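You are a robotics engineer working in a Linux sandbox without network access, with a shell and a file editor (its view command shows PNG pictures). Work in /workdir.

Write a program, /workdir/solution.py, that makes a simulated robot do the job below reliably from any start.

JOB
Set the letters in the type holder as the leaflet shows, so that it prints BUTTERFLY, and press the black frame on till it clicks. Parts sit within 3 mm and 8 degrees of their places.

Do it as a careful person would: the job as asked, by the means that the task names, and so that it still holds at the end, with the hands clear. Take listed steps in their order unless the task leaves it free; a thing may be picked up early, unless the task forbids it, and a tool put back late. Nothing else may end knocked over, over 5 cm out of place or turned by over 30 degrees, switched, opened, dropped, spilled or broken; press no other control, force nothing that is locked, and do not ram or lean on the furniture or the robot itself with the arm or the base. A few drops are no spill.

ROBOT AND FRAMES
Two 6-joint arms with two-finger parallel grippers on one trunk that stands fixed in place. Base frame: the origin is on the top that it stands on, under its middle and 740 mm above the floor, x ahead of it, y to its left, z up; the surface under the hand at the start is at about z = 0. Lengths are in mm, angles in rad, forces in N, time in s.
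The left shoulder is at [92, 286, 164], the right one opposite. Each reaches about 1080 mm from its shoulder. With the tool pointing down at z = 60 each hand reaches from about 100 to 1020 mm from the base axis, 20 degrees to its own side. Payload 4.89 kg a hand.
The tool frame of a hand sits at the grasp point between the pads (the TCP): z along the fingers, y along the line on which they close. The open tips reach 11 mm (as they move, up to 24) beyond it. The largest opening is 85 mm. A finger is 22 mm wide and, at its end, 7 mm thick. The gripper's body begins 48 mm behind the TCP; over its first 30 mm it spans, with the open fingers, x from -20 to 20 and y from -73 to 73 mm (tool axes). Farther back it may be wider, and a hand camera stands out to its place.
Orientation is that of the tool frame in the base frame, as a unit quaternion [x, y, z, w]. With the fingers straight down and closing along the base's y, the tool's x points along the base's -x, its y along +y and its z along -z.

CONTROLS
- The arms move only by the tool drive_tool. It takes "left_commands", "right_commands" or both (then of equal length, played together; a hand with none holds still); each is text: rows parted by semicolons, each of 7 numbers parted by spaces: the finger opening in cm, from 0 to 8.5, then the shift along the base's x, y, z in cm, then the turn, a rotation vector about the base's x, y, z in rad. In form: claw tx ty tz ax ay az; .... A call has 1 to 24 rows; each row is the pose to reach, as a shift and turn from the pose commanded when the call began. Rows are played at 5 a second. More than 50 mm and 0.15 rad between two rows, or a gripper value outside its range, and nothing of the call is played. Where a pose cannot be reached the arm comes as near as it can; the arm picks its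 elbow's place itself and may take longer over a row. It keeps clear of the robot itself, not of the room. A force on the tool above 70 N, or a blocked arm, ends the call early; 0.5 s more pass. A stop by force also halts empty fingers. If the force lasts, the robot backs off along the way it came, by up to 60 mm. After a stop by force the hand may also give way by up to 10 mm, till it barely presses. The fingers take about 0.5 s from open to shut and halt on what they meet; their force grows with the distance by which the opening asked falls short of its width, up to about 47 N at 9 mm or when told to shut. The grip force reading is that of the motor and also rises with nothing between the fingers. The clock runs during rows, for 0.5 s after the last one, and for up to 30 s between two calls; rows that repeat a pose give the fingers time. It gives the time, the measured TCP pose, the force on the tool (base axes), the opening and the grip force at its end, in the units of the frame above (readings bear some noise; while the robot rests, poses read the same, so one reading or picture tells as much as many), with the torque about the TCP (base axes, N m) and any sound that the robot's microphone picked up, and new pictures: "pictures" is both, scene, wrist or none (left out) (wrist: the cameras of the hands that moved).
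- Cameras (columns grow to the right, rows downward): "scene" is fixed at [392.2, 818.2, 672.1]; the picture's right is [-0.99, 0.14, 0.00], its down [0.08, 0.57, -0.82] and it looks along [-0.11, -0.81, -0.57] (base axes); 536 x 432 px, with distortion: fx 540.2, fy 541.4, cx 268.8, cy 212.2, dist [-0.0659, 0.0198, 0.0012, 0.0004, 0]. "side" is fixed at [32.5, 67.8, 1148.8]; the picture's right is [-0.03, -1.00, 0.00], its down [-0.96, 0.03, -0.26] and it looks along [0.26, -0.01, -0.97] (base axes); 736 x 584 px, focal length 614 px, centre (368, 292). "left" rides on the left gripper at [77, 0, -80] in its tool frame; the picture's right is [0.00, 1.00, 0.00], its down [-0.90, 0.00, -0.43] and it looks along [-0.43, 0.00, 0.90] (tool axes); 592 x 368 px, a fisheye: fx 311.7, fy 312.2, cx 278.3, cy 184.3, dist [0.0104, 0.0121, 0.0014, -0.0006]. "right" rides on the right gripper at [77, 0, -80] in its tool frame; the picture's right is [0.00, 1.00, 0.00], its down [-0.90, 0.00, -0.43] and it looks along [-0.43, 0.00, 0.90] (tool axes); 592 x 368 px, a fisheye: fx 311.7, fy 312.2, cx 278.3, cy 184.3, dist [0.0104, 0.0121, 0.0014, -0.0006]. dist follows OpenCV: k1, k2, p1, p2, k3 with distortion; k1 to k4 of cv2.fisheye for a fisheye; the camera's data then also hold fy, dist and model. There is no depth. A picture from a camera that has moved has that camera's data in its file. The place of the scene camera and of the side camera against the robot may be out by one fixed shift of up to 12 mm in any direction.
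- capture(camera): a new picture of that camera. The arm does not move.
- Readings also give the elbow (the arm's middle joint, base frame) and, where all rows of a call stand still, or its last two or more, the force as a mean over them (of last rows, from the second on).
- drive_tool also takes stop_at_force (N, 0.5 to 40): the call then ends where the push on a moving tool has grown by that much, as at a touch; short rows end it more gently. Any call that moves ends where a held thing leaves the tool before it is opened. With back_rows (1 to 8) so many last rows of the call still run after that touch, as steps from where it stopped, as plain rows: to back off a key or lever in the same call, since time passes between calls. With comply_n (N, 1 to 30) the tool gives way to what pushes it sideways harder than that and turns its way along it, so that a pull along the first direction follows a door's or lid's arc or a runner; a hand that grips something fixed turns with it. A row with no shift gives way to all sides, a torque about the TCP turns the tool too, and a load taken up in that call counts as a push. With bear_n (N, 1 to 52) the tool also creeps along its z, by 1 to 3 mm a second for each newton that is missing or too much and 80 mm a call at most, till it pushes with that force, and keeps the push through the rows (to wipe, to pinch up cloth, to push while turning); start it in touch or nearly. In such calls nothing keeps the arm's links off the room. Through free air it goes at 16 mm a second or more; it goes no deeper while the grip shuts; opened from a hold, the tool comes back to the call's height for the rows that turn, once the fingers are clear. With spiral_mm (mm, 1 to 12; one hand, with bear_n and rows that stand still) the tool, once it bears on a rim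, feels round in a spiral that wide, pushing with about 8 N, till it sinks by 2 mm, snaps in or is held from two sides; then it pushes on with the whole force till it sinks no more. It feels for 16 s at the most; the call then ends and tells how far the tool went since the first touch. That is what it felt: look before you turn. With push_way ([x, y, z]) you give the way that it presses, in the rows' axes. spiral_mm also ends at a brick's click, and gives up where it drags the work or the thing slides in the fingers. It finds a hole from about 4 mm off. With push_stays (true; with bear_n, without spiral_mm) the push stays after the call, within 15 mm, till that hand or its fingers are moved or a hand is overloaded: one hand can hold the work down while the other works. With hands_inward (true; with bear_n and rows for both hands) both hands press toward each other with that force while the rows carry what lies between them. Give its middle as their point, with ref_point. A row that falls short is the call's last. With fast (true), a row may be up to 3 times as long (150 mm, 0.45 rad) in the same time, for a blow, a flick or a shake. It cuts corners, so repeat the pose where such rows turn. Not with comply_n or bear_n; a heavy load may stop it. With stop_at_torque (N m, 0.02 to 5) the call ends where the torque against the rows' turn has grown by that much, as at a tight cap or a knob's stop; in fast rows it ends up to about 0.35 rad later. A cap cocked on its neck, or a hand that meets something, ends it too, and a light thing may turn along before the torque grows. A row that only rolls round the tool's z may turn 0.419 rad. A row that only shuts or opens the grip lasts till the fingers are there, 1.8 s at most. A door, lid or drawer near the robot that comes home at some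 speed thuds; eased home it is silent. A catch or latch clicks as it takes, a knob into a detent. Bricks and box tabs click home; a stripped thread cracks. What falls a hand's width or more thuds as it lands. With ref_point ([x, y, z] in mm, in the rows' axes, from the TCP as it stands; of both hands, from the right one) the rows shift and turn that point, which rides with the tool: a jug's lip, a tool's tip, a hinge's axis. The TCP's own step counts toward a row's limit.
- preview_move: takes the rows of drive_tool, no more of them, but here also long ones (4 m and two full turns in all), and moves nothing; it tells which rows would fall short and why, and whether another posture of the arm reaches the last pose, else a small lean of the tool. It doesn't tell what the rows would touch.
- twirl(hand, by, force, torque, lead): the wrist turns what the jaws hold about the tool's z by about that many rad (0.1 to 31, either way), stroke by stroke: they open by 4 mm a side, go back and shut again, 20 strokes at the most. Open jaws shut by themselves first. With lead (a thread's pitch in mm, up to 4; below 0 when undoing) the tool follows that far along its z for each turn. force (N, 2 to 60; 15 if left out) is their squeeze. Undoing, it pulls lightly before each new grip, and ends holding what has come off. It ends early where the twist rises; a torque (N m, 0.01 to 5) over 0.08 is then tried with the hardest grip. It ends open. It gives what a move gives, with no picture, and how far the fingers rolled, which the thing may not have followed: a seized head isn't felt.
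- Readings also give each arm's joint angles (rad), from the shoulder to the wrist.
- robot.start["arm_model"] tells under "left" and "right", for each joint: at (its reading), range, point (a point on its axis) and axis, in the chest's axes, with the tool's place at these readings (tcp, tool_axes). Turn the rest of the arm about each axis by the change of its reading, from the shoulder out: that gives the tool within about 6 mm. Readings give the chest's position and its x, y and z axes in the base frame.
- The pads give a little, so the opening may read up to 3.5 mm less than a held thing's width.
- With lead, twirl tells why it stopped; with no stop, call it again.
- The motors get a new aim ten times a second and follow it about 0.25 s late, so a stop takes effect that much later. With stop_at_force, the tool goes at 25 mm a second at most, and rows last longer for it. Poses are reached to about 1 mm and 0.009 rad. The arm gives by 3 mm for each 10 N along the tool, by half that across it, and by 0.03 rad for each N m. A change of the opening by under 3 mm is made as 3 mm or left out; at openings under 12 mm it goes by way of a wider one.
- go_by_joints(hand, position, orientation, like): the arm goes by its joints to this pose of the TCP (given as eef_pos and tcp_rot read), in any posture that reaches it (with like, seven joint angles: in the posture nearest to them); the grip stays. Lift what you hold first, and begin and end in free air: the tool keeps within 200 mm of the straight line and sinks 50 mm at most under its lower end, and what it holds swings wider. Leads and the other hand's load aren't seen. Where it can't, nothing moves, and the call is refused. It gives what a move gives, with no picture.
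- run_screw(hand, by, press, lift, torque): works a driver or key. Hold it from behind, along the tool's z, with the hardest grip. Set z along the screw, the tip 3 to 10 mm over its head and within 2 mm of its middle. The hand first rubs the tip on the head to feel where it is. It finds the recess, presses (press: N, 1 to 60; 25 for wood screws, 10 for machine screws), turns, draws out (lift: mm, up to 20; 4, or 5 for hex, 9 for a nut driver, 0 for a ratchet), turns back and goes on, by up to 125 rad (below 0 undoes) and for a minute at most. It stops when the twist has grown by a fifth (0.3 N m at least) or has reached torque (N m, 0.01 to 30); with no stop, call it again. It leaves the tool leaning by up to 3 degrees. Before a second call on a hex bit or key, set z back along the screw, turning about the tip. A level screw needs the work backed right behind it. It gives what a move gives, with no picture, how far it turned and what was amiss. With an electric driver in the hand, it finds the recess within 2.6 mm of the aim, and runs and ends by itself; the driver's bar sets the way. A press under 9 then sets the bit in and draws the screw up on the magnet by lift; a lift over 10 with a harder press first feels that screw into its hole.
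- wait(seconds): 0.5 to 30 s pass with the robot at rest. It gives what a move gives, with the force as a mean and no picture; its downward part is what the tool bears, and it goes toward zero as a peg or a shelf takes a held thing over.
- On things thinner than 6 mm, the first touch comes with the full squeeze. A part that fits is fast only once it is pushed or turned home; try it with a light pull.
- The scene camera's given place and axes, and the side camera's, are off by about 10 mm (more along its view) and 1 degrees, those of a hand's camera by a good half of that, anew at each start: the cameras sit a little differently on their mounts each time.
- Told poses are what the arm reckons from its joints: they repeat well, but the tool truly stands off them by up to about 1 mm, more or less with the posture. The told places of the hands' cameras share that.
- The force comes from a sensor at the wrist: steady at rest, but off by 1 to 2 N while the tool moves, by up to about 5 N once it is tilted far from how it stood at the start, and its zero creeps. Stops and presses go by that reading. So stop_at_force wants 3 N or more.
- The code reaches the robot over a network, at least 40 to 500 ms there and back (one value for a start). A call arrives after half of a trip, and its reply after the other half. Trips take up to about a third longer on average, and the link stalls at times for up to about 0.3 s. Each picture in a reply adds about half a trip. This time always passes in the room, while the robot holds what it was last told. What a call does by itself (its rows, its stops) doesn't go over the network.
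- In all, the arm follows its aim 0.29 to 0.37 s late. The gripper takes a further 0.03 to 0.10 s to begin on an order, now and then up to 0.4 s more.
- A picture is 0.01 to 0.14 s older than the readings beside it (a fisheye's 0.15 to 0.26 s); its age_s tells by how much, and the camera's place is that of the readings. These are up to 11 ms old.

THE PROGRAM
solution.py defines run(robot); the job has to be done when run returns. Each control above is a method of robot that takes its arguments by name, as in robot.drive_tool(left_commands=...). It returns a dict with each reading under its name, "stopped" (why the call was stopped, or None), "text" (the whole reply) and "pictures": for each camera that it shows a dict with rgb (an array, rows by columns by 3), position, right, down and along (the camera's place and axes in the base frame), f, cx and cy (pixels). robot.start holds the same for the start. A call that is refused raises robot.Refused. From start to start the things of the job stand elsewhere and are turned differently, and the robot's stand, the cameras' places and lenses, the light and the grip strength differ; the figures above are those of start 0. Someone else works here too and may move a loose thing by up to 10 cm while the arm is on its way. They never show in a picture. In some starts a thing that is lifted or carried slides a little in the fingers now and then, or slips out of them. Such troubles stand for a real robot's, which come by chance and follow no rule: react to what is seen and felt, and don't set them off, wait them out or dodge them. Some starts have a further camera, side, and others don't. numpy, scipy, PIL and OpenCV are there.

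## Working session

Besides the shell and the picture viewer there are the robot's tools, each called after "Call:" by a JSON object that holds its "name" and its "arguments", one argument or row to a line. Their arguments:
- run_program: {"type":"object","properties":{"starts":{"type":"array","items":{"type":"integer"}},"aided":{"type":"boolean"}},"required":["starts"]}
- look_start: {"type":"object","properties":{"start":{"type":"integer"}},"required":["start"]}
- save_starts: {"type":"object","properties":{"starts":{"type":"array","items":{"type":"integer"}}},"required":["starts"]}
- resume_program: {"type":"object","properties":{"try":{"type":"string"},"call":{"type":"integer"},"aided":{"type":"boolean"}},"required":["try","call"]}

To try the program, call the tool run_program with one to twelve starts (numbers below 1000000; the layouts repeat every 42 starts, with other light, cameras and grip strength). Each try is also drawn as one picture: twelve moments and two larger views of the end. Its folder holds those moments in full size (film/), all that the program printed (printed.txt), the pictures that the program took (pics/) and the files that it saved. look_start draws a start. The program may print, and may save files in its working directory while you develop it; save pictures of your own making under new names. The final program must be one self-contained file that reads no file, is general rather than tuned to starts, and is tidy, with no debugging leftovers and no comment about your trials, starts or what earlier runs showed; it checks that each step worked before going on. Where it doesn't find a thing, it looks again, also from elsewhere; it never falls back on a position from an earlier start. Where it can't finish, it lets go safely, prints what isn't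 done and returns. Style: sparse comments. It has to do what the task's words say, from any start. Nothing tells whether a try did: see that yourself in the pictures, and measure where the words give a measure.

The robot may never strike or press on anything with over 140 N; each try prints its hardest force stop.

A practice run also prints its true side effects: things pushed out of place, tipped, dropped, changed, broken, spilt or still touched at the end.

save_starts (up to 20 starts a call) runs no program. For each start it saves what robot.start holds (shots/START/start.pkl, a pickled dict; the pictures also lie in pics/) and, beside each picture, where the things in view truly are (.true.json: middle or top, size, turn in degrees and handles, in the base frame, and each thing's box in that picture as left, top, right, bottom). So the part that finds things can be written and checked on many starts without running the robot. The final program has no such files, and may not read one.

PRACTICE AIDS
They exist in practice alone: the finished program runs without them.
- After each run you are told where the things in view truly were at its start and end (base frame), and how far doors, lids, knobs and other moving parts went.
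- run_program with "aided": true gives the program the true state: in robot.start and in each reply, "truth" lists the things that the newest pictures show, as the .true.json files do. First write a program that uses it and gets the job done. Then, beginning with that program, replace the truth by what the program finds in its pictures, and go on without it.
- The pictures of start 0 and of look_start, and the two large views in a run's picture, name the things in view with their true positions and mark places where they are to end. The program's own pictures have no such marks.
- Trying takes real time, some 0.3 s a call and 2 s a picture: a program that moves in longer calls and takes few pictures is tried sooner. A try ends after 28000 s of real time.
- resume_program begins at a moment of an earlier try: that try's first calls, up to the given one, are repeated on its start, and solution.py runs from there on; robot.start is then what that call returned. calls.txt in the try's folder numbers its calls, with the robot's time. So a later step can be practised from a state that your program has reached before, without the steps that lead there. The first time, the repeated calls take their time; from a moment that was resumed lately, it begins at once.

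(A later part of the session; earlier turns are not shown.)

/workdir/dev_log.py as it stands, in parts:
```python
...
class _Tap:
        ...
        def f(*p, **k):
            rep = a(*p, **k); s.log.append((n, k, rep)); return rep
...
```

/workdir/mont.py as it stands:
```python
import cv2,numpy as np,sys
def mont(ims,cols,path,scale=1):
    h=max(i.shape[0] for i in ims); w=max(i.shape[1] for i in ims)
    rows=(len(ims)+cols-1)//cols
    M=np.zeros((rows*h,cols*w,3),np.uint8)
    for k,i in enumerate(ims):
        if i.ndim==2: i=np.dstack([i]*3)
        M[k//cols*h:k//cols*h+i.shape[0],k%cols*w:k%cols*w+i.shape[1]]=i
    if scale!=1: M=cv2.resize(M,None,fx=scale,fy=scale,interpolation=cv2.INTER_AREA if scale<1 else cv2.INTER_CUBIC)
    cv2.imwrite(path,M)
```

Call:
{"name": "run_program", "arguments": {
  "starts": [55,61,63,65,73,77,82,64],
  "aided": true
}}

```text
start 55: the program ran to its end; ended at 91 s after 36 calls; force stops 0; side effects: none; picture: runs/014_start55/film.png
truly, at the start (base frame, mm): letter b stamp middle [458.0, 142.0, 23.0], turned -61.0 degrees; letter u stamp middle [249.0, -280.0, 23.0], turned 32.0 degrees; letter t stamp middle [248.0, 217.0, 23.0], turned -105.0 degrees; letter t stamp middle [345.0, -374.0, 23.0], turned 28.0 degrees; letter e stamp middle [462.0, 374.0, 19.0], turned -155.0 degrees; letter r stamp middle [259.0, 282.0, 23.0], turned 92.0 degrees; letter f stamp middle [213.0, -192.0, 19.0], turned 115.0 degrees; letter l stamp middle [265.0, 348.0, 23.0], turned -48.0 degrees; letter y stamp middle [496.0, 270.0, 23.0], turned 21.0 degrees; clamp frame middle [448.0, -253.0, 21.0], turned -83.0 degrees; stamp leaflet middle [627.0, 3.0, 133.0], turned -90.0 degrees; type holder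 middle [317.0, 3.0, 16.0], turned -90.0 degrees; letter p stamp middle [362.0, 178.0, 23.0], turned -90.0 degrees; letter v stamp middle [346.0, -206.0, 23.0], turned -78.0 degrees; letter board middle [371.0, 248.0, 4.0], turned -97.0 degrees; floral fabric middle [387.0, 530.0, 24.0], its own corners [[320.0, 620.0, 5.0], [261.0, 524.0, 0.0], [400.0, 441.0, 26.0], [510.0, 443.0, 1.0]], 23% lying open
truly, at the end (base frame, mm): letter b stamp middle [458.0, 142.0, 23.0], turned -61.0 degrees; letter u stamp middle [249.0, -280.0, 23.0], turned 32.0 degrees; letter t stamp middle [248.0, 217.0, 23.0], turned -105.0 degrees; letter t stamp middle [345.0, -374.0, 23.0], turned 28.0 degrees; letter e stamp middle [462.0, 374.0, 19.0], turned -155.0 degrees; letter r stamp middle [259.0, 282.0, 23.0], turned 92.0 degrees; letter f stamp middle [213.0, -192.0, 19.0], turned 115.0 degrees; letter l stamp middle [265.0, 348.0, 23.0], turned -48.0 degrees; letter y stamp middle [496.0, 270.0, 23.0], turned 21.0 degrees; clamp frame middle [448.0, -253.0, 21.0], turned -83.0 degrees; letter board middle [371.0, 248.0, 4.0], turned -97.0 degrees; letter a stamp middle [379.0, 317.0, 23.0], turned -97.0 degrees; letter p stamp middle [362.0, 178.0, 23.0], turned -90.0 degrees; type holder middle [317.0, 3.0, 16.0], turned -90.0 degrees; floral fabric middle [387.0, 530.0, 24.0], its own corners [[320.0, 620.0, 5.0], [261.0, 524.0, 0.0], [400.0, 441.0, 26.0], [510.0, 443.0, 1.0]], 23% lying open; stamp leaflet middle [627.0, 3.0, 133.0], turned -90.0 degrees
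calls 37 real 126 cpu 2

start 61: the program ran to its end; ended at 149 s after 45 calls; force stops 0; side effects: none; picture: runs/014_start61/film.png
truly, at the start (base frame, mm): letter b stamp middle [422.0, 111.0, 23.0], turned 31.0 degrees; letter u stamp middle [212.0, -337.0, 18.0], turned -63.0 degrees; letter t stamp middle [204.0, 106.0, 15.0], turned -30.0 degrees; letter t stamp middle [333.0, -443.0, 23.0], turned 82.0 degrees; letter e stamp middle [511.0, 303.0, 7.0], turned 98.0 degrees; letter r stamp middle [254.0, 166.0, 23.0], turned 21.0 degrees; letter f stamp middle [209.0, -299.0, 7.0], turned 168.0 degrees; letter l stamp middle [284.0, 233.0, 23.0], turned -85.0 degrees; letter y stamp middle [514.0, 78.0, 7.0], turned -127.0 degrees; clamp frame middle [439.0, -377.0, 21.0], turned -90.0 degrees; stamp leaflet middle [627.0, -97.0, 133.0], turned -90.0 degrees; letter a stamp middle [364.0, 235.0, 23.0], turned -89.0 degrees; floral fabric middle [387.0, 430.0, 24.0], its own corners [[320.0, 520.0, 5.0], [261.0, 424.0, 0.0], [400.0, 341.0, 26.0], [510.0, 343.0, 1.0]], 23% lying open; letter board middle [366.0, 165.0, 4.0], turned -89.0 degrees; letter p stamp middle [367.0, 95.0, 23.0], turned -82.0 degrees; letter v stamp middle [344.0, -317.0, 23.0], turned -85.0 degrees
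truly, at the end (base frame, mm): letter b stamp middle [422.0, 111.0, 23.0], turned 31.0 degrees; letter u stamp middle [212.0, -337.0, 18.0], turned -63.0 degrees; letter t stamp middle [204.0, 106.0, 15.0], turned -30.0 degrees; letter t stamp middle [333.0, -443.0, 23.0], turned 82.0 degrees; letter e stamp middle [511.0, 303.0, 7.0], turned 98.0 degrees; letter r stamp middle [254.0, 166.0, 23.0], turned 21.0 degrees; letter f stamp middle [209.0, -299.0, 7.0], turned 168.0 degrees; letter l stamp middle [284.0, 233.0, 23.0], turned -85.0 degrees; letter y stamp middle [514.0, 78.0, 7.0], turned -127.0 degrees; clamp frame middle [439.0, -377.0, 21.0], turned -90.0 degrees; letter p stamp middle [367.0, 95.0, 23.0], turned -82.0 degrees; letter board middle [366.0, 165.0, 4.0], turned -89.0 degrees; stamp leaflet middle [627.0, -97.0, 133.0], turned -90.0 degrees; letter a stamp middle [364.0, 235.0, 23.0], turned -89.0 degrees; type holder middle [317.0, -97.0, 16.0], turned -90.0 degrees; floral fabric middle [387.0, 430.0, 24.0], its own corners [[320.0, 520.0, 5.0], [261.0, 424.0, 0.0], [400.0, 341.0, 26.0], [510.0, 343.0, 1.0]], 23% lying open
calls 46 real 166 cpu 3

start 63: the program ran to its end; ended at 118 s after 37 calls; force stops 0; side effects: none; picture: runs/014_start63/film.png
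truly, at the start (base frame, mm): letter b stamp middle [513.0, 46.0, 7.0], turned -58.0 degrees; letter u stamp middle [144.0, -351.0, 15.0], turned 22.0 degrees; letter t stamp middle [250.0, 225.0, 23.0], turned -35.0 degrees; letter t stamp middle [385.0, -351.0, 23.0], turned 90.0 degrees; letter e stamp middle [441.0, 287.0, 23.0], turned -107.0 degrees; letter r stamp middle [177.0, 76.0, 15.0], turned 139.0 degrees; letter f stamp middle [149.0, -304.0, 15.0], turned -77.0 degrees; letter l stamp middle [247.0, 181.0, 23.0], turned 128.0 degrees; letter y stamp middle [476.0, 274.0, 23.0], turned 91.0 degrees; clamp frame middle [437.0, -363.0, 21.0], turned -86.0 degrees; stamp leaflet middle [627.0, -97.0, 133.0], turned -90.0 degrees; floral fabric middle [387.0, 430.0, 24.0], its own corners [[320.0, 520.0, 5.0], [261.0, 424.0, 0.0], [400.0, 341.0, 26.0], [510.0, 343.0, 1.0]], 23% lying open; letter a stamp middle [365.0, 252.0, 23.0], turned -88.0 degrees; letter v stamp middle [338.0, -310.0, 23.0], turned -81.0 degrees; type board middle [358.0, -368.0, 9.0], turned -86.0 degrees; letter board middle [367.0, 182.0, 4.0], turned -88.0 degrees
truly, at the end (base frame, mm): letter b stamp middle [513.0, 46.0, 7.0], turned -58.0 degrees; letter u stamp middle [144.0, -351.0, 15.0], turned 22.0 degrees; letter t stamp middle [250.0, 225.0, 23.0], turned -35.0 degrees; letter t stamp middle [385.0, -351.0, 23.0], turned 90.0 degrees; letter e stamp middle [441.0, 287.0, 23.0], turned -107.0 degrees; letter r stamp middle [177.0, 76.0, 15.0], turned 139.0 degrees; letter f stamp middle [149.0, -304.0, 15.0], turned -77.0 degrees; letter l stamp middle [247.0, 181.0, 23.0], turned 128.0 degrees; letter y stamp middle [476.0, 274.0, 23.0], turned 91.0 degrees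; clamp frame middle [437.0, -363.0, 21.0], turned -86.0 degrees; letter p stamp middle [369.0, 112.0, 23.0], turned -81.0 degrees; type holder middle [317.0, -97.0, 16.0], turned -90.0 degrees; letter board middle [367.0, 182.0, 4.0], turned -88.0 degrees; letter a stamp middle [365.0, 252.0, 23.0], turned -88.0 degrees; letter v stamp middle [338.0, -310.0, 23.0], turned -81.0 degrees; floral fabric middle [387.0, 430.0, 24.0], its own corners [[320.0, 520.0, 5.0], [261.0, 424.0, 0.0], [400.0, 341.0, 26.0], [510.0, 343.0, 1.0]], 23% lying open
calls 38 real 141 cpu 2

start 65: the program ran to its end; ended at 128 s after 41 calls; force stops 0; side effects: none; picture: runs/014_start65/film.png
truly, at the start (base frame, mm): letter b stamp middle [317.0, 328.0, 23.0], turned -114.0 degrees; letter u stamp middle [123.0, -272.0, 7.0], turned -116.0 degrees; letter t stamp middle [158.0, 253.0, 23.0], turned -141.0 degrees; letter t stamp middle [250.0, -348.0, 23.0], turned -117.0 degrees; letter e stamp middle [284.0, 112.0, 7.0], turned -1.0 degrees; letter r stamp middle [112.0, 138.0, 15.0], turned -177.0 degrees; letter f stamp middle [140.0, -217.0, 23.0], turned 3.0 degrees; letter l stamp middle [61.0, 229.0, 15.0], turned 26.0 degrees; letter y stamp middle [395.0, 225.0, 23.0], turned 27.0 degrees; clamp frame middle [350.0, -269.0, 21.0], turned -88.0 degrees; stamp leaflet middle [527.0, 3.0, 133.0], turned -90.0 degrees; floral fabric middle [287.0, 530.0, 24.0], its own corners [[220.0, 620.0, 5.0], [161.0, 524.0, 0.0], [300.0, 441.0, 26.0], [410.0, 443.0, 1.0]], 23% lying open; type holder middle [217.0, 3.0, 16.0], turned -90.0 degrees; letter p stamp middle [277.0, 186.0, 23.0], turned -81.0 degrees; letter v stamp middle [253.0, -212.0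, 23.0], turned -83.0 degrees; letter a stamp middle [271.0, 326.0, 23.0], turned -88.0 degrees
truly, at the end (base frame, mm): letter b stamp middle [317.0, 328.0, 23.0], turned -114.0 degrees; letter u stamp middle [123.0, -272.0, 7.0], turned -116.0 degrees; letter t stamp middle [158.0, 253.0, 23.0], turned -141.0 degrees; letter t stamp middle [250.0, -348.0, 23.0], turned -117.0 degrees; letter e stamp middle [284.0, 112.0, 7.0], turned -1.0 degrees; letter r stamp middle [112.0, 138.0, 15.0], turned -177.0 degrees; letter f stamp middle [140.0, -217.0, 23.0], turned 3.0 degrees; letter l stamp middle [61.0, 229.0, 15.0], turned 26.0 degrees; letter y stamp middle [395.0, 225.0, 23.0], turned 27.0 degrees; clamp frame middle [350.0, -269.0, 21.0], turned -88.0 degrees; letter p stamp middle [277.0, 186.0, 23.0], turned -81.0 degrees; type holder middle [217.0, 3.0, 16.0], turned -90.0 degrees; letter board middle [274.0, 256.0, 4.0], turned -88.0 degrees; letter a stamp middle [271.0, 326.0, 23.0], turned -88.0 degrees; letter v stamp middle [253.0, -212.0, 23.0], turned -83.0 degrees; stamp leaflet middle [527.0, 3.0, 133.0], turned -90.0 degrees
calls 42 real 149 cpu 3

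start 73: the program ran to its end; ended at 113 s after 41 calls; force stops 0; side effects: none; picture: runs/014_start73/film.png
truly, at the start (base frame, mm): letter b stamp middle [390.0, 80.0, 15.0], turned -35.0 degrees; letter t stamp middle [219.0, 380.0, 11.0], turned -6.0 degrees; letter t stamp middle [282.0, -302.0, 23.0], turned -180.0 degrees; letter e stamp middle [413.0, 147.0, 23.0], turned -60.0 degrees; letter r stamp middle [211.0, 120.0, 23.0], turned 42.0 degrees; letter f stamp middle [161.0, -280.0, 7.0], turned 142.0 degrees; letter l stamp middle [224.0, 165.0, 23.0], turned -6.0 degrees; letter y stamp middle [365.0, 232.0, 23.0], turned -149.0 degrees; clamp frame middle [402.0, -332.0, 21.0], turned -96.0 degrees; stamp leaflet middle [577.0, -47.0, 133.0], turned -90.0 degrees; floral fabric middle [336.0, 480.0, 24.0], its own corners [[270.0, 570.0, 5.0], [211.0, 474.0, 0.0], [350.0, 391.0, 26.0], [460.0, 393.0, 1.0]], 23% lying open; letter a stamp middle [316.0, 289.0, 23.0], turned -86.0 degrees; letter v stamp middle [314.0, -261.0, 23.0], turned -91.0 degrees; letter board middle [320.0, 219.0, 4.0], turned -86.0 degrees; type holder middle [267.0, -47.0, 16.0], turned -90.0 degrees; type board middle [322.0, -323.0, 9.0], turned -96.0 degrees
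truly, at the end (base frame, mm): letter b stamp middle [390.0, 80.0, 15.0], turned -35.0 degrees; letter u stamp middle [18.0, -278.0, 15.0], turned -36.0 degrees; letter t stamp middle [219.0, 380.0, 11.0], turned -6.0 degrees; letter t stamp middle [282.0, -302.0, 23.0], turned -180.0 degrees; letter e stamp middle [413.0, 147.0, 23.0], turned -60.0 degrees; letter r stamp middle [211.0, 120.0, 23.0], turned 42.0 degrees; letter f stamp middle [161.0, -280.0, 7.0], turned 142.0 degrees; letter l stamp middle [224.0, 165.0, 23.0], turned -6.0 degrees; letter y stamp middle [365.0, 232.0, 23.0], turned -149.0 degrees; clamp frame middle [402.0, -332.0, 21.0], turned -96.0 degrees; letter p stamp middle [325.0, 149.0, 23.0], turned -79.0 degrees; letter board middle [320.0, 219.0, 4.0], turned -86.0 degrees; letter a stamp middle [316.0, 289.0, 23.0], turned -86.0 degrees; type holder middle [267.0, -47.0, 16.0], turned -90.0 degrees; floral fabric middle [336.0, 480.0, 24.0], its own corners [[270.0, 570.0, 5.0], [211.0, 474.0, 0.0], [350.0, 391.0, 26.0], [460.0, 393.0, 1.0]], 23% lying open; stamp leaflet middle [577.0, -47.0, 133.0], turned -90.0 degrees
no view ((110, np.float64(-387.0), 15), 235)
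calls 42 real 148 cpu 3

start 77: the program ran to its end; ended at 141 s after 53 calls; force stops 0; side effects: none; picture: runs/014_start77/film.png
truly, at the start (base frame, mm): letter b stamp middle [313.0, -8.0, 11.0], turned -161.0 degrees; letter u stamp middle [219.0, -396.0, 23.0], turned -72.0 degrees; letter t stamp middle [203.0, 100.0, 23.0], turned 59.0 degrees; letter t stamp middle [433.0, -234.0, 15.0], turned 49.0 degrees; letter e stamp middle [372.0, 207.0, 23.0], turned 0.0 degrees; letter r stamp middle [88.0, 89.0, 15.0], turned -99.0 degrees; letter f stamp middle [152.0, -220.0, 7.0], turned 129.0 degrees; letter l stamp middle [198.0, 230.0, 23.0], turned 41.0 degrees; letter y stamp middle [456.0, 157.0, 7.0], turned 72.0 degrees; clamp frame middle [373.0, -338.0, 21.0], turned -83.0 degrees; stamp leaflet middle [574.0, -54.0, 133.0], turned -92.0 degrees; letter v stamp middle [271.0, -289.0, 23.0], turned -78.0 degrees; type holder middle [267.0, -97.0, 16.0], turned -90.0 degrees; type board middle [293.0, -347.0, 9.0], turned -83.0 degrees; floral fabric middle [337.0, 430.0, 24.0], its own corners [[270.0, 520.0, 5.0], [211.0, 424.0, 0.0], [350.0, 341.0, 26.0], [460.0, 343.0, 1.0]], 23% lying open; letter p stamp middle [301.0, 83.0, 23.0], turned -81.0 degrees
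truly, at the end (base frame, mm): letter b stamp middle [313.0, -8.0, 11.0], turned -161.0 degrees; letter u stamp middle [219.0, -396.0, 23.0], turned -72.0 degrees; letter t stamp middle [203.0, 100.0, 23.0], turned 59.0 degrees; letter t stamp middle [433.0, -234.0, 15.0], turned 49.0 degrees; letter e stamp middle [372.0, 207.0, 23.0], turned 0.0 degrees; letter r stamp middle [88.0, 89.0, 15.0], turned -99.0 degrees; letter f stamp middle [152.0, -220.0, 7.0], turned 129.0 degrees; letter l stamp middle [198.0, 230.0, 23.0], turned 41.0 degrees; letter y stamp middle [456.0, 157.0, 7.0], turned 72.0 degrees; clamp frame middle [373.0, -338.0, 21.0], turned -83.0 degrees; letter p stamp middle [301.0, 83.0, 23.0], turned -81.0 degrees; letter board middle [299.0, 153.0, 4.0], turned -88.0 degrees; letter a stamp middle [296.0, 223.0, 23.0], turned -88.0 degrees; stamp leaflet middle [574.0, -54.0, 133.0], turned -92.0 degrees; type holder middle [267.0, -97.0, 16.0], turned -90.0 degrees; floral fabric middle [337.0, 430.0, 24.0], its own corners [[270.0, 520.0, 5.0], [211.0, 424.0, 0.0], [350.0, 341.0, 26.0], [460.0, 343.0, 1.0]], 23% lying open
no view ((110, np.float64(-437.0), 15), 235)
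calls 54 real 167 cpu 4

start 82: the program ran to its end; ended at 124 s after 46 calls; force stops 0; side effects: none; picture: runs/014_start82/film.png
truly, at the start (base frame, mm): letter b stamp middle [463.0, 220.0, 7.0], turned -152.0 degrees; letter u stamp middle [37.0, -309.0, 15.0], turned -101.0 degrees; letter t stamp middle [238.0, 158.0, 23.0], turned 138.0 degrees; letter t stamp middle [283.0, -356.0, 23.0], turned -125.0 degrees; letter e stamp middle [402.0, 102.0, 23.0], turned 85.0 degrees; letter r stamp middle [183.0, 213.0, 23.0], turned 139.0 degrees; letter f stamp middle [117.0, -213.0, 15.0], turned -119.0 degrees; letter l stamp middle [148.0, 92.0, 7.0], turned 43.0 degrees; letter y stamp middle [378.0, 236.0, 23.0], turned -180.0 degrees; clamp frame middle [398.0, -314.0, 21.0], turned -88.0 degrees; stamp leaflet middle [570.0, -28.0, 133.0], turned -89.0 degrees; floral fabric middle [337.0, 480.0, 24.0], its own corners [[270.0, 570.0, 5.0], [211.0, 474.0, 0.0], [350.0, 391.0, 26.0], [460.0, 393.0, 1.0]], 23% lying open; type holder middle [267.0, -47.0, 16.0], turned -90.0 degrees; letter p stamp middle [307.0, 138.0, 23.0], turned -83.0 degrees; letter a stamp middle [307.0, 278.0, 23.0], turned -90.0 degrees; letter v stamp middle [300.0, -257.0, 23.0], turned -83.0 degrees
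truly, at the end (base frame, mm): letter b stamp middle [463.0, 220.0, 7.0], turned -152.0 degrees; letter u stamp middle [37.0, -309.0, 15.0], turned -101.0 degrees; letter t stamp middle [238.0, 158.0, 23.0], turned 138.0 degrees; letter t stamp middle [283.0, -356.0, 23.0], turned -125.0 degrees; letter e stamp middle [402.0, 102.0, 23.0], turned 85.0 degrees; letter r stamp middle [183.0, 213.0, 23.0], turned 139.0 degrees; letter f stamp middle [117.0, -213.0, 15.0], turned -119.0 degrees; letter l stamp middle [148.0, 92.0, 7.0], turned 43.0 degrees; letter y stamp middle [378.0, 236.0, 23.0], turned -180.0 degrees; clamp frame middle [398.0, -314.0, 21.0], turned -88.0 degrees; letter p stamp middle [307.0, 138.0, 23.0], turned -83.0 degrees; type holder middle [267.0, -47.0, 16.0], turned -90.0 degrees; letter board middle [307.0, 208.0, 4.0], turned -90.0 degrees; letter a stamp middle [307.0, 278.0, 23.0], turned -90.0 degrees; letter v stamp middle [300.0, -257.0, 23.0], turned -83.0 degrees; stamp leaflet middle [570.0, -28.0, 133.0], turned -89.0 degrees
no view ((110, np.float64(-387.0), 15), 235)
calls 47 real 144 cpu 3

start 64: the program ran to its end; ended at 127 s after 41 calls; force stops 0; side effects: none; picture: runs/014_start64/film.png
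truly, at the start (base frame, mm): letter b stamp middle [446.0, 81.0, 23.0], turned -86.0 degrees; letter u stamp middle [268.0, -448.0, 23.0], turned 160.0 degrees; letter t stamp middle [169.0, 86.0, 15.0], turned -32.0 degrees; letter t stamp middle [453.0, -220.0, 11.0], turned 40.0 degrees; letter e stamp middle [318.0, 96.0, 23.0], turned -15.0 degrees; letter r stamp middle [289.0, 177.0, 23.0], turned -25.0 degrees; letter f stamp middle [216.0, -297.0, 15.0], turned -150.0 degrees; letter l stamp middle [243.0, 130.0, 23.0], turned -38.0 degrees; letter y stamp middle [446.0, 294.0, 7.0], turned 100.0 degrees; clamp frame middle [457.0, -359.0, 21.0], turned -87.0 degrees; stamp leaflet middle [627.0, -97.0, 133.0], turned -90.0 degrees; letter v stamp middle [359.0, -304.0, 23.0], turned -82.0 degrees; type board middle [377.0, -363.0, 9.0], turned -87.0 degrees; letter a stamp middle [358.0, 218.0, 23.0], turned -85.0 degrees; floral fabric middle [387.0, 430.0, 24.0], its own corners [[320.0, 520.0, 5.0], [261.0, 424.0, 0.0], [400.0, 341.0, 26.0], [510.0, 343.0, 1.0]], 23% lying open; type holder middle [317.0, -97.0, 16.0], turned -90.0 degrees
truly, at the end (base frame, mm): letter b stamp middle [446.0, 81.0, 23.0], turned -86.0 degrees; letter u stamp middle [268.0, -448.0, 23.0], turned 160.0 degrees; letter t stamp middle [169.0, 86.0, 15.0], turned -32.0 degrees; letter t stamp middle [453.0, -220.0, 11.0], turned 40.0 degrees; letter e stamp middle [318.0, 96.0, 23.0], turned -15.0 degrees; letter r stamp middle [289.0, 177.0, 23.0], turned -25.0 degrees; letter f stamp middle [216.0, -297.0, 15.0], turned -150.0 degrees; letter l stamp middle [243.0, 130.0, 23.0], turned -38.0 degrees; letter y stamp middle [446.0, 294.0, 7.0], turned 100.0 degrees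; clamp frame middle [457.0, -359.0, 21.0], turned -87.0 degrees; letter a stamp middle [358.0, 218.0, 23.0], turned -85.0 degrees; floral fabric middle [387.0, 430.0, 24.0], its own corners [[320.0, 520.0, 5.0], [261.0, 424.0, 0.0], [400.0, 341.0, 26.0], [510.0, 343.0, 1.0]], 23% lying open; letter board middle [364.0, 149.0, 4.0], turned -85.0 degrees; letter p stamp middle [370.0, 79.0, 23.0], turned -78.0 degrees; type holder middle [317.0, -97.0, 16.0], turned -90.0 degrees; stamp leaflet middle [627.0, -97.0, 133.0], turned -90.0 degrees
calls 42 real 155 cpu 3
```

```bash
cd /workdir; python3 -c "
from mont import *
import glob
ims=[]
for r in sorted(glob.glob('runs/01[34]_*')):
    fs=[f for f in sorted(glob.glob(r+'/pics/*.png')) if '/000_' not in f and 'left' in f.split('/')[-1]]
    ims.append(cv2.imread(fs[7]))
mont(ims,3,'v/a.png')
"
```

```text
(no output)
```

View /workdir/v/a.png

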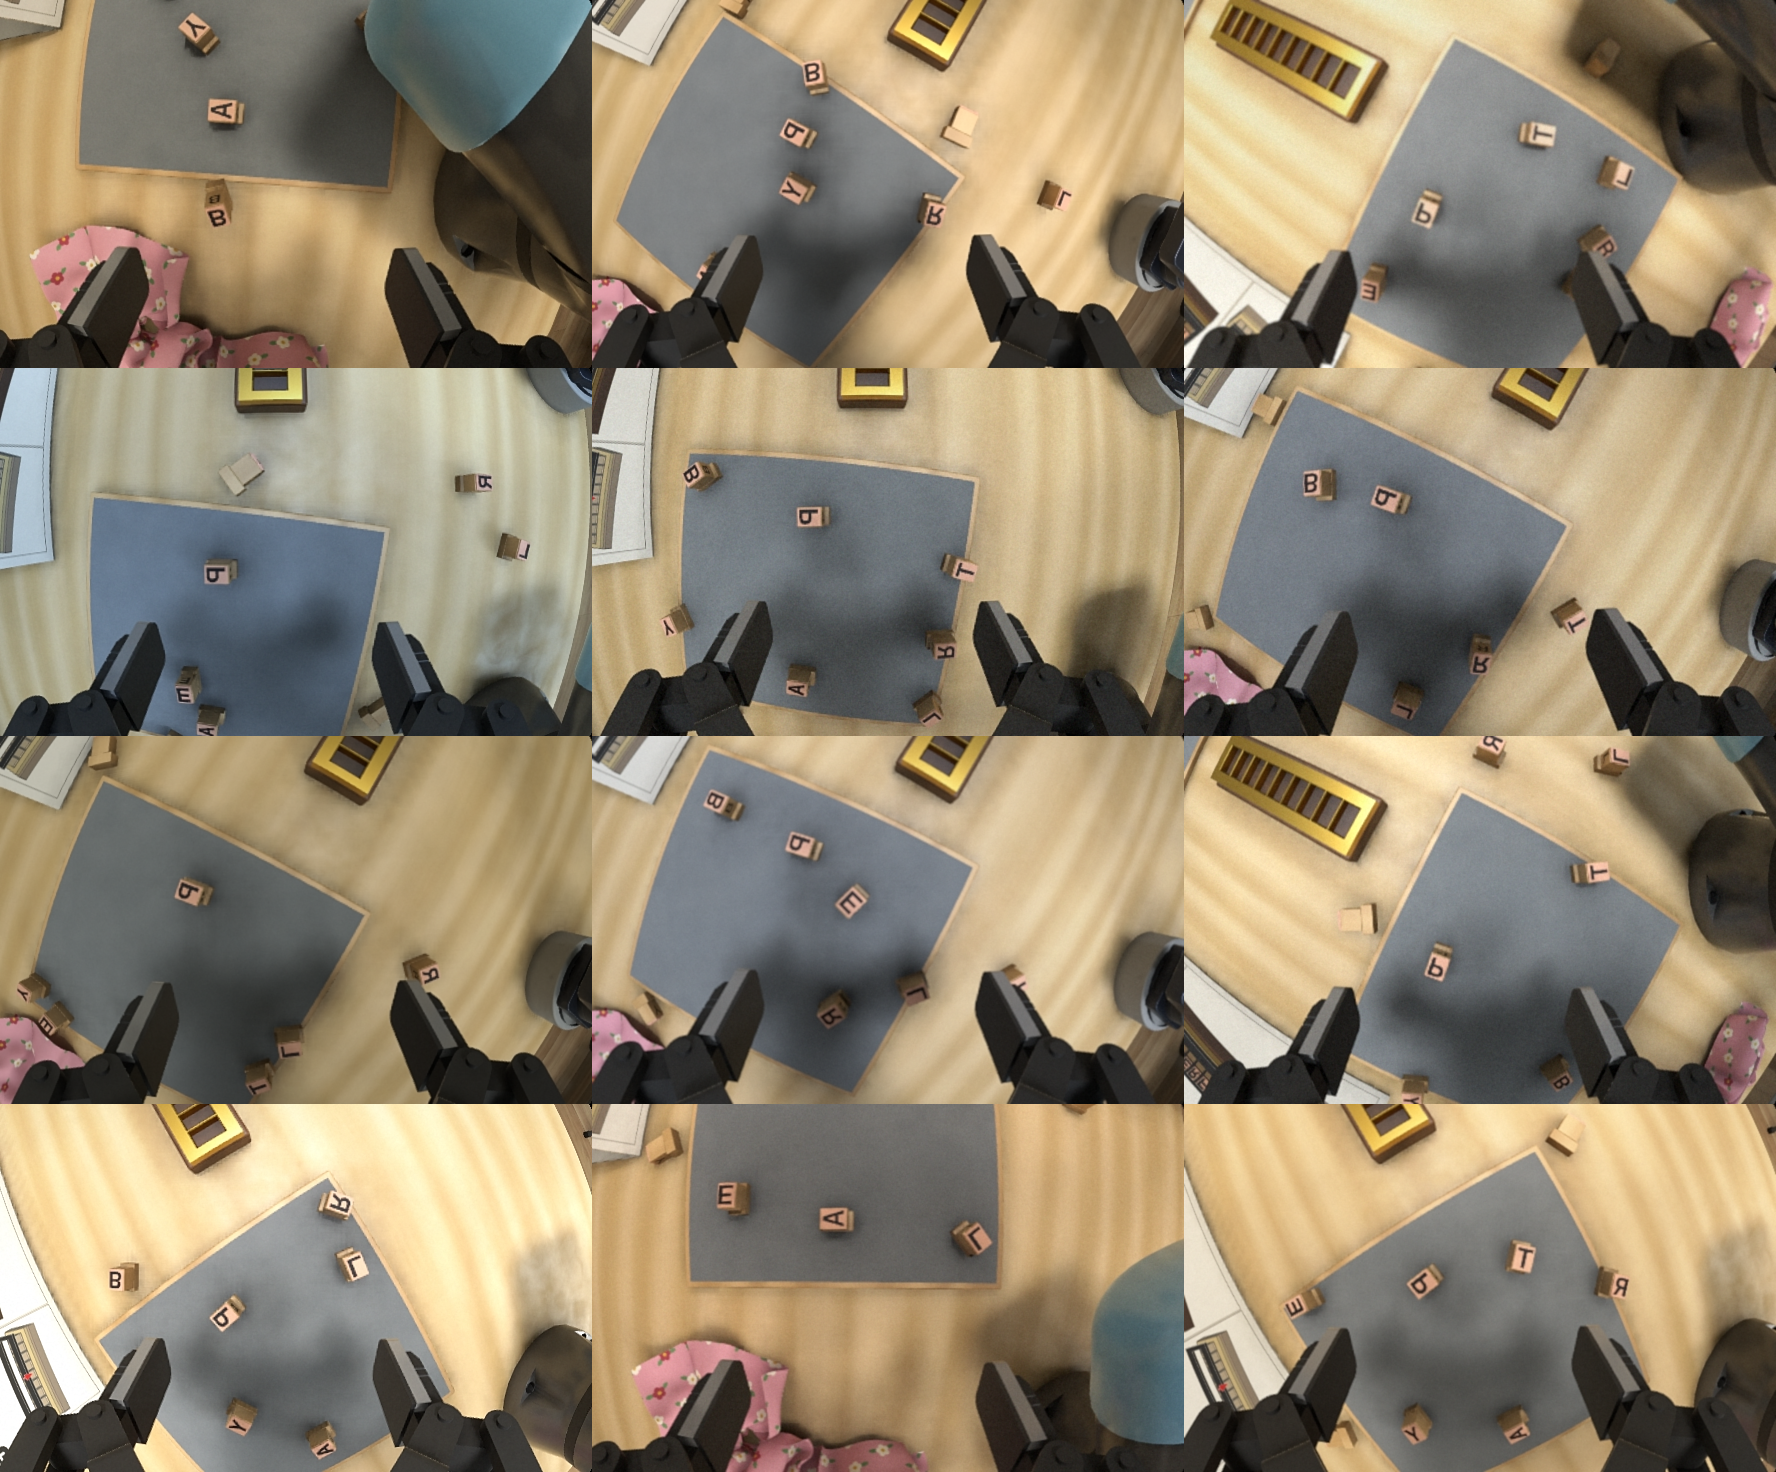

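```bash
cd /workdir && ls && cat src/a_geom.py src/b_arm.py
```

```text
dev_log.py
exp1.py
exp2.py
exp3.py
exp_base.py
fing.py
kin0.py
m1.py
mont.py
p1.py
p2.py
p3.py
pics
room.py
runs
shots
solution.py
src
start0
t_plan.py
tr.py
tr2.py
v
vis0.py
"""Set the stamps of BUTTERFLY in the type holder and press the black frame on.

Everything is found with the hand cameras, by fitting edge models of the things
to pictures. Lengths are in mm, angles in rad, poses are 4 x 4 matrices.
"""
import heapq
import itertools

import cv2
import numpy as np
from numpy.linalg import inv, norm
from scipy.spatial.transform import Rotation

X, Y, Z = np.eye(3)


class Trouble(Exception):
    """A step did not work."""


# ---------------------------------------------------------------- geometry

def dot(a, b):
    return (a * b).sum(-1)


def unit(v):
    return v / norm(v, axis=-1, keepdims=True)


def rot(v):
    v = np.array(v, float)
    return Rotation.from_rotvec(v.reshape(-1, 3)).as_matrix().reshape(v.shape + (3,))


def rotvec(R):
    return Rotation.from_matrix(R.reshape(-1, 3, 3)).as_rotvec().reshape(R.shape[:-1])


def pose(p=(0, 0, 0), R=np.eye(3)):
    p, R = np.asarray(p, float), np.asarray(R, float)
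    T = np.zeros(np.broadcast_shapes(p.shape[:-1], R.shape[:-2]) + (4, 4))
    T[..., :3, :3], T[..., :3, 3], T[..., 3, 3] = R, p, 1
    return T


def turn(axis, angle):
    return pose(R=rot(np.multiply.outer(angle, axis)))


def twist(v):
    return pose(v[:3], rot(v[3:]))


def place(T):
    return T[..., :3, 3]


def apply(T, points):
    return np.asarray(points) @ np.swapaxes(T[..., :3, :3], -1, -2) + (place(T) if T.ndim == 2 else place(T)[..., None, :])


def offset(a, b):
    """Shift and turn, in base axes, that lead from pose a to pose b."""
    return np.concatenate([place(b) - place(a), rotvec(b[..., :3, :3] @ a[:3, :3].T)], -1)


def displaced(T, step):
    return pose(place(T) + step[..., :3], rot(step[..., 3:]) @ T[:3, :3])


def line(a, b, spacing=8):
    step = offset(a, b)
    count = int(max(norm(step[:3]) / spacing, norm(step[3:]) / 0.025)) + 1
    return displaced(a, np.outer(np.arange(1, count + 1) / count, step))


def grid(*axes):
    return np.stack(np.meshgrid(*axes, indexing='ij'), -1).reshape(-1, len(axes)).astype(float)


def segment_distance(a, b, c, d):
    u, v, w = b - a, d - c, a - c
    uu, uv, vv, uw, vw = dot(u, u), dot(u, v), dot(v, v), dot(u, w), dot(v, w)
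    s = np.clip((uv * vw - vv * uw) / (uu * vv - uv * uv + 1e-6), 0, 1)
    t = np.clip((uv * s + vw) / vv, 0, 1)
    s = np.clip((uv * t - uw) / uu, 0, 1)
    return norm(w + s[..., None] * u - t[..., None] * v, axis=-1)


class Boxes:
    """A set of oriented boxes."""

    def __init__(self, poses=np.zeros((0, 4, 4)), halves=np.zeros((0, 3))):
        self.poses, self.halves = poses, halves

    @classmethod
    def spanning(cls, *spans):
        """Each span is (x0, x1, y0, y1, z0, z1)."""
        spans = np.array(spans, float).reshape(-1, 3, 2)
        return cls(pose(spans.mean(2)), abs(spans[..., 1] - spans[..., 0]) / 2)

    def __add__(self, other):
        return Boxes(np.concatenate([self.poses, other.poses]), np.concatenate([self.halves, other.halves]))

    def at(self, T):
        return Boxes(T @ self.poses, self.halves)

    def grown(self, by):
        return Boxes(self.poses, self.halves + by)

    def local(self, points):
        return np.einsum('...bi,bij->...bj', points[..., None, :] - place(self.poses), self.poses[:, :3, :3])

    def distance(self, points):
        """From each point to the nearest box; below zero inside."""
        beyond = abs(self.local(points)) - self.halves
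        return (norm(np.maximum(beyond, 0), axis=-1) + np.minimum(beyond.max(-1), 0)).min(-1, initial=1e3)

    def hide(self, points, eye):
        start = self.local(points)
        way = self.local(eye) - start + 1e-9
        t0, t1 = (-self.halves - start) / way, (self.halves - start) / way
        enter, leave = np.minimum(t0, t1).max(-1), np.maximum(t0, t1).min(-1)
        return (np.maximum(enter, 0) < np.minimum(leave, 1)).any(-1)

    def gap_to(self, other, poses, most=40):
        """Lower bound of the distance to the other boxes, with these carried to each of the poses."""
        mine = poses[:, None] @ self.poses
        size = norm(self.halves, axis=1)
        least = np.full(mine.shape[:2], float(most))
        for local, half in zip(inv(other.poses), other.halves):
            near = (abs(apply(local, place(mine))) - half).max(-1) < size + most
            if near.any():
                T, halves = local @ mine[near], self.halves[near.nonzero()[1]]
                R, p = T[:, :3, :3], place(T)
                theirs = abs(p) - half - dot(abs(R), halves[:, None])
                own = abs((R * p[..., None]).sum(-2)) - halves - half @ abs(R)
                least[near] = np.minimum(least[near], np.maximum(theirs, own).max(-1))
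        return least.min(-1, initial=most)


# ---------------------------------------------------------------- the arms

DOWN = pose(R=np.diag([-1, 1, -1]))
MOUNT = pose([77, 0, -80], np.column_stack([Y, unit(np.array([-.9026, 0, -.4305])), unit(np.array([-.4305, 0, .9026]))]))
JOINT_LOW = np.array([-2.6, -1.5, 0.3, -1.0, 0.35, -2.95])
JOINT_HIGH = np.array([2.6, 1.85, 2.74, 4.6, 2.8, 2.95])
POLE = [(0 * Z, 30 * Z, 62), (20 * X + 80 * Z, -90 * X + 80 * Z, 42), (-30 * X + 60 * Z, -300 * X + 900 * Z, 63)]
WIDE = 85


def fingertip(gap):
    """How far the fingers reach beyond the TCP."""
    return np.interp(gap, [18, 42, 60, 85], [24.2, 22.1, 18.9, 11])


def hand_boxes(gap, fingers_only=False):
    """Fingers, body and camera in the tool frame."""
    tip, inner = fingertip(gap), gap / 2
    spans = []
    for side in (-1, 1):
        spans += [(-11, 11, side * inner, side * (inner + 7.5), tip - 12, tip),
                  (-11, 11, side * inner, side * (inner + 13.5), tip - 45, tip - 12),
                  (-17, 17, side * inner, side * min(inner + 42, 74), -50, tip - 45)]
    if not fingers_only:
        spans += [(-20, 20, -64 - gap / 9, 64 + gap / 9, -95, -48), (-40, 40, -42, 42, -165, -92),
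                  (62, 101, -17, 17, -119, -79), (-59, -39, -20, 20, -125, -83)]
    return Boxes.spanning(*spans)


class Arm:
    def __init__(self, robot, side):
        self.robot, self.side = robot, side
        self.sign = 1 if side == 'right' else -1
        self.shoulder = np.array([60, -420 * self.sign, 164.])
        self.mount = np.zeros(6)
        self.read(robot.start)
        self.aim = self.tcp
        self.opening = WIDE

    def read(self, reply):
        def value(name):
            return np.array(reply[f'{self.side}_{name}'], float)
        self.tcp = pose(value('eef_pos'), Rotation.from_quat(value('tcp_rot')).as_matrix())
        self.joints = np.delete(value('joint angles'), 2)
        self.gap, self.force = float(value('finger_gap')), value('force')
        self.reply = reply

    def plane(self, azimuth):
        """Radial and sideways axes of the arm's plane."""
        c, s = np.cos(azimuth), self.sign * np.sin(azimuth)
        return np.stack([c, s, 0 * c], -1), self.sign * np.stack([-s, c, 0 * c], -1)

    def chain(self, joints):
        """Tool poses, and the links as capsules: those of the upper arm, and those from the forearm on."""
        radial, side = self.plane(joints[..., 0])
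        q = np.moveaxis(joints, -1, 0)[..., None]
        upper, fore, wrist = (np.sin(t) * radial + np.cos(t) * Z for t in (q[1], q[1] + q[2], q[1] + q[2] - q[3] + np.pi / 2))
        z = np.cos(q[4]) * side + np.sin(q[4]) * np.cross(self.sign * side, wrist)
        x = -wrist * np.cos(q[5]) - self.sign * np.cross(z, wrist) * np.sin(q[5])
        y = np.cross(z, x)
        base = self.shoulder + 0 * side
        elbow = base + 425 * upper
        w1 = elbow + 392 * fore
        w2 = w1 + 134 * side
        tcp = w2 + 100 * wrist + 242.2 * z
        trunk = [(base - 150 * Z, base - 140 * Z, 95), (base - 100 * Z, base + 13 * Z, 97),
                 (base + 38 * side, base + 137 * side, 95), (base + 138 * side, elbow + 138 * side, 68),
                 (elbow + 20 * side, elbow + 150 * side, 75), (elbow + 7 * side, w1 + 7 * side, 52)]
        hand = [(w1 - 13 * side, w2, 42), (w2 - 7 * wrist, w2 + 95 * wrist, 49), (tcp - 262 * z, tcp - 80 * z, 41),
                (tcp - 72 * z - 42 * y, tcp - 72 * z + 42 * y, 21), (tcp - 101 * z + 30 * x, tcp - 101 * z + 80 * x, 14),
                (tcp - 40 * z, tcp + 7 * z, 19)]
        return pose(tcp, np.stack([x, y, z], -1)), trunk, hand

    def solve(self, T):
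        """Joint angles with the elbow up; nan where there are none."""
        x, z = T[..., :3, 0], T[..., :3, 2]
        centre = place(T) - 242.2 * z - self.shoulder
        with np.errstate(invalid='ignore', divide='ignore'):
            q0 = self.sign * np.arctan2(centre[..., 1], centre[..., 0]) - np.arcsin(134 / norm(centre[..., :2], axis=-1))
            radial, side = self.plane(q0)
            q4 = np.arccos(dot(z, side))
            wrist = np.cross(z, self.sign * side) / np.sin(q4)[..., None]
            out, up = dot(centre - 100 * wrist, radial), (centre - 100 * wrist)[..., 2]
            q2 = np.arccos((out ** 2 + up ** 2 - 425 ** 2 - 392 ** 2) / (2 * 425 * 392))
            q1 = np.arctan2(out, up) - np.arctan2(392 * np.sin(q2), 425 + 392 * np.cos(q2))
            q3 = q1 + q2 + np.pi - (np.arctan2(dot(wrist, radial), wrist[..., 2]) + np.pi / 2) % (2 * np.pi)
            q5 = np.arctan2(-self.sign * dot(x, np.cross(z, wrist)), -dot(x, wrist))
        return np.stack([q0, q1, q2, q3, q4, q5], -1)

    def links(self, joints=None):
        _, trunk, hand = self.chain(self.joints if joints is None else joints)
        return trunk + hand

    def freedom(self, joints, others):
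        """Room, in mm, to the joints' ends, the arm's own links and the other capsules."""
        _, trunk, hand = self.chain(joints)
        pairs = itertools.chain(itertools.product(trunk[:4], hand[1:]), itertools.product(trunk[5:], hand[3:]),
                                itertools.product(others, trunk[3:] + hand))
        room = 200 * np.minimum(joints - JOINT_LOW, JOINT_HIGH - joints).min(-1)
        for (a, b, r), (c, d, s) in pairs:
            room = np.minimum(room, segment_distance(a, b, c, d) - r - s)
        return np.nan_to_num(room, nan=-1e3)

    def rows(self, steps, opening):
        text = ';'.join('%.2f %.4f %.4f %.4f %.5f %.5f %.5f' % (opening / 10, *step[:3] / 10, *step[3:]) for step in steps)
        return {f'{self.side}_commands': text}

    def drive(self, steps, opening=None, **options):
        """One call; the steps lead from the commanded pose. Tells why it was stopped, if it was."""
        self.opening = self.opening if opening is None else opening
        self.read(self.robot.drive_tool(**self.rows(steps, self.opening), **options))
        self.aim = displaced(self.aim, steps[-1])
        miss = offset(self.aim, self.tcp)
        slack = np.repeat([0.9, 0.008], 3)
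        if norm(miss[:3]) > 3 or norm(miss[3:]) > 0.03:
            slack = 0.5 * slack * (abs(miss) < slack)
        self.aim = displaced(self.aim, miss - np.clip(miss, -slack, slack))
        return self.reply['stopped']

    def follow(self, path, opening=None, hold=0, stride=46, **options):
        """Run along closely spaced poses in as few rows as are allowed."""
        while len(path):
            steps, picked, last = offset(self.aim, path), [], np.zeros(6)
            for i, step in enumerate(steps):
                ahead = steps[min(i + 1, len(steps) - 1)] - last
                if i == len(steps) - 1 or norm(ahead[:3]) > stride or norm(ahead[3:]) > 0.145:
                    picked.append(step)
                    last = step
                    if len(picked) == 24 - hold or norm(step[3:]) > 2.7:
                        break
            end, path = path[i], path[i + 1:]
            extra = {k: v for k, v in options.items() if k != 'pictures' or not len(path)}
            stopped = self.drive(picked + [last] * (0 if len(path) else hold), opening, **extra)
            if stopped or norm(offset(end, self.tcp)[:3]) > 4 or norm(offset(end, self.tcp)[3:]) > 0.04:
                return stopped or 'fell short'
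        return None

    def slide(self, goal, opening=None, **options):
        return self.follow(line(self.aim, goal, options.get('stride', 32) / 4), opening, **options)

    def grip(self, opening):
        self.drive(np.zeros((3, 6)), opening)

    def confirms(self, path):
        """Whether the robot itself finds these poses within reach."""
        some = path[np.unique(np.linspace(0, len(path) - 1, 20).round().astype(int))]
        steps = offset(self.aim, some)
        for before, step in zip(steps[:-1], steps[1:]):
            if dot(before[3:], step[3:]) < -4:
                step[3:] -= 2 * np.pi * unit(step[3:])
        return 'fall short' not in self.robot.preview_move(**self.rows(steps, self.opening))['text']
```

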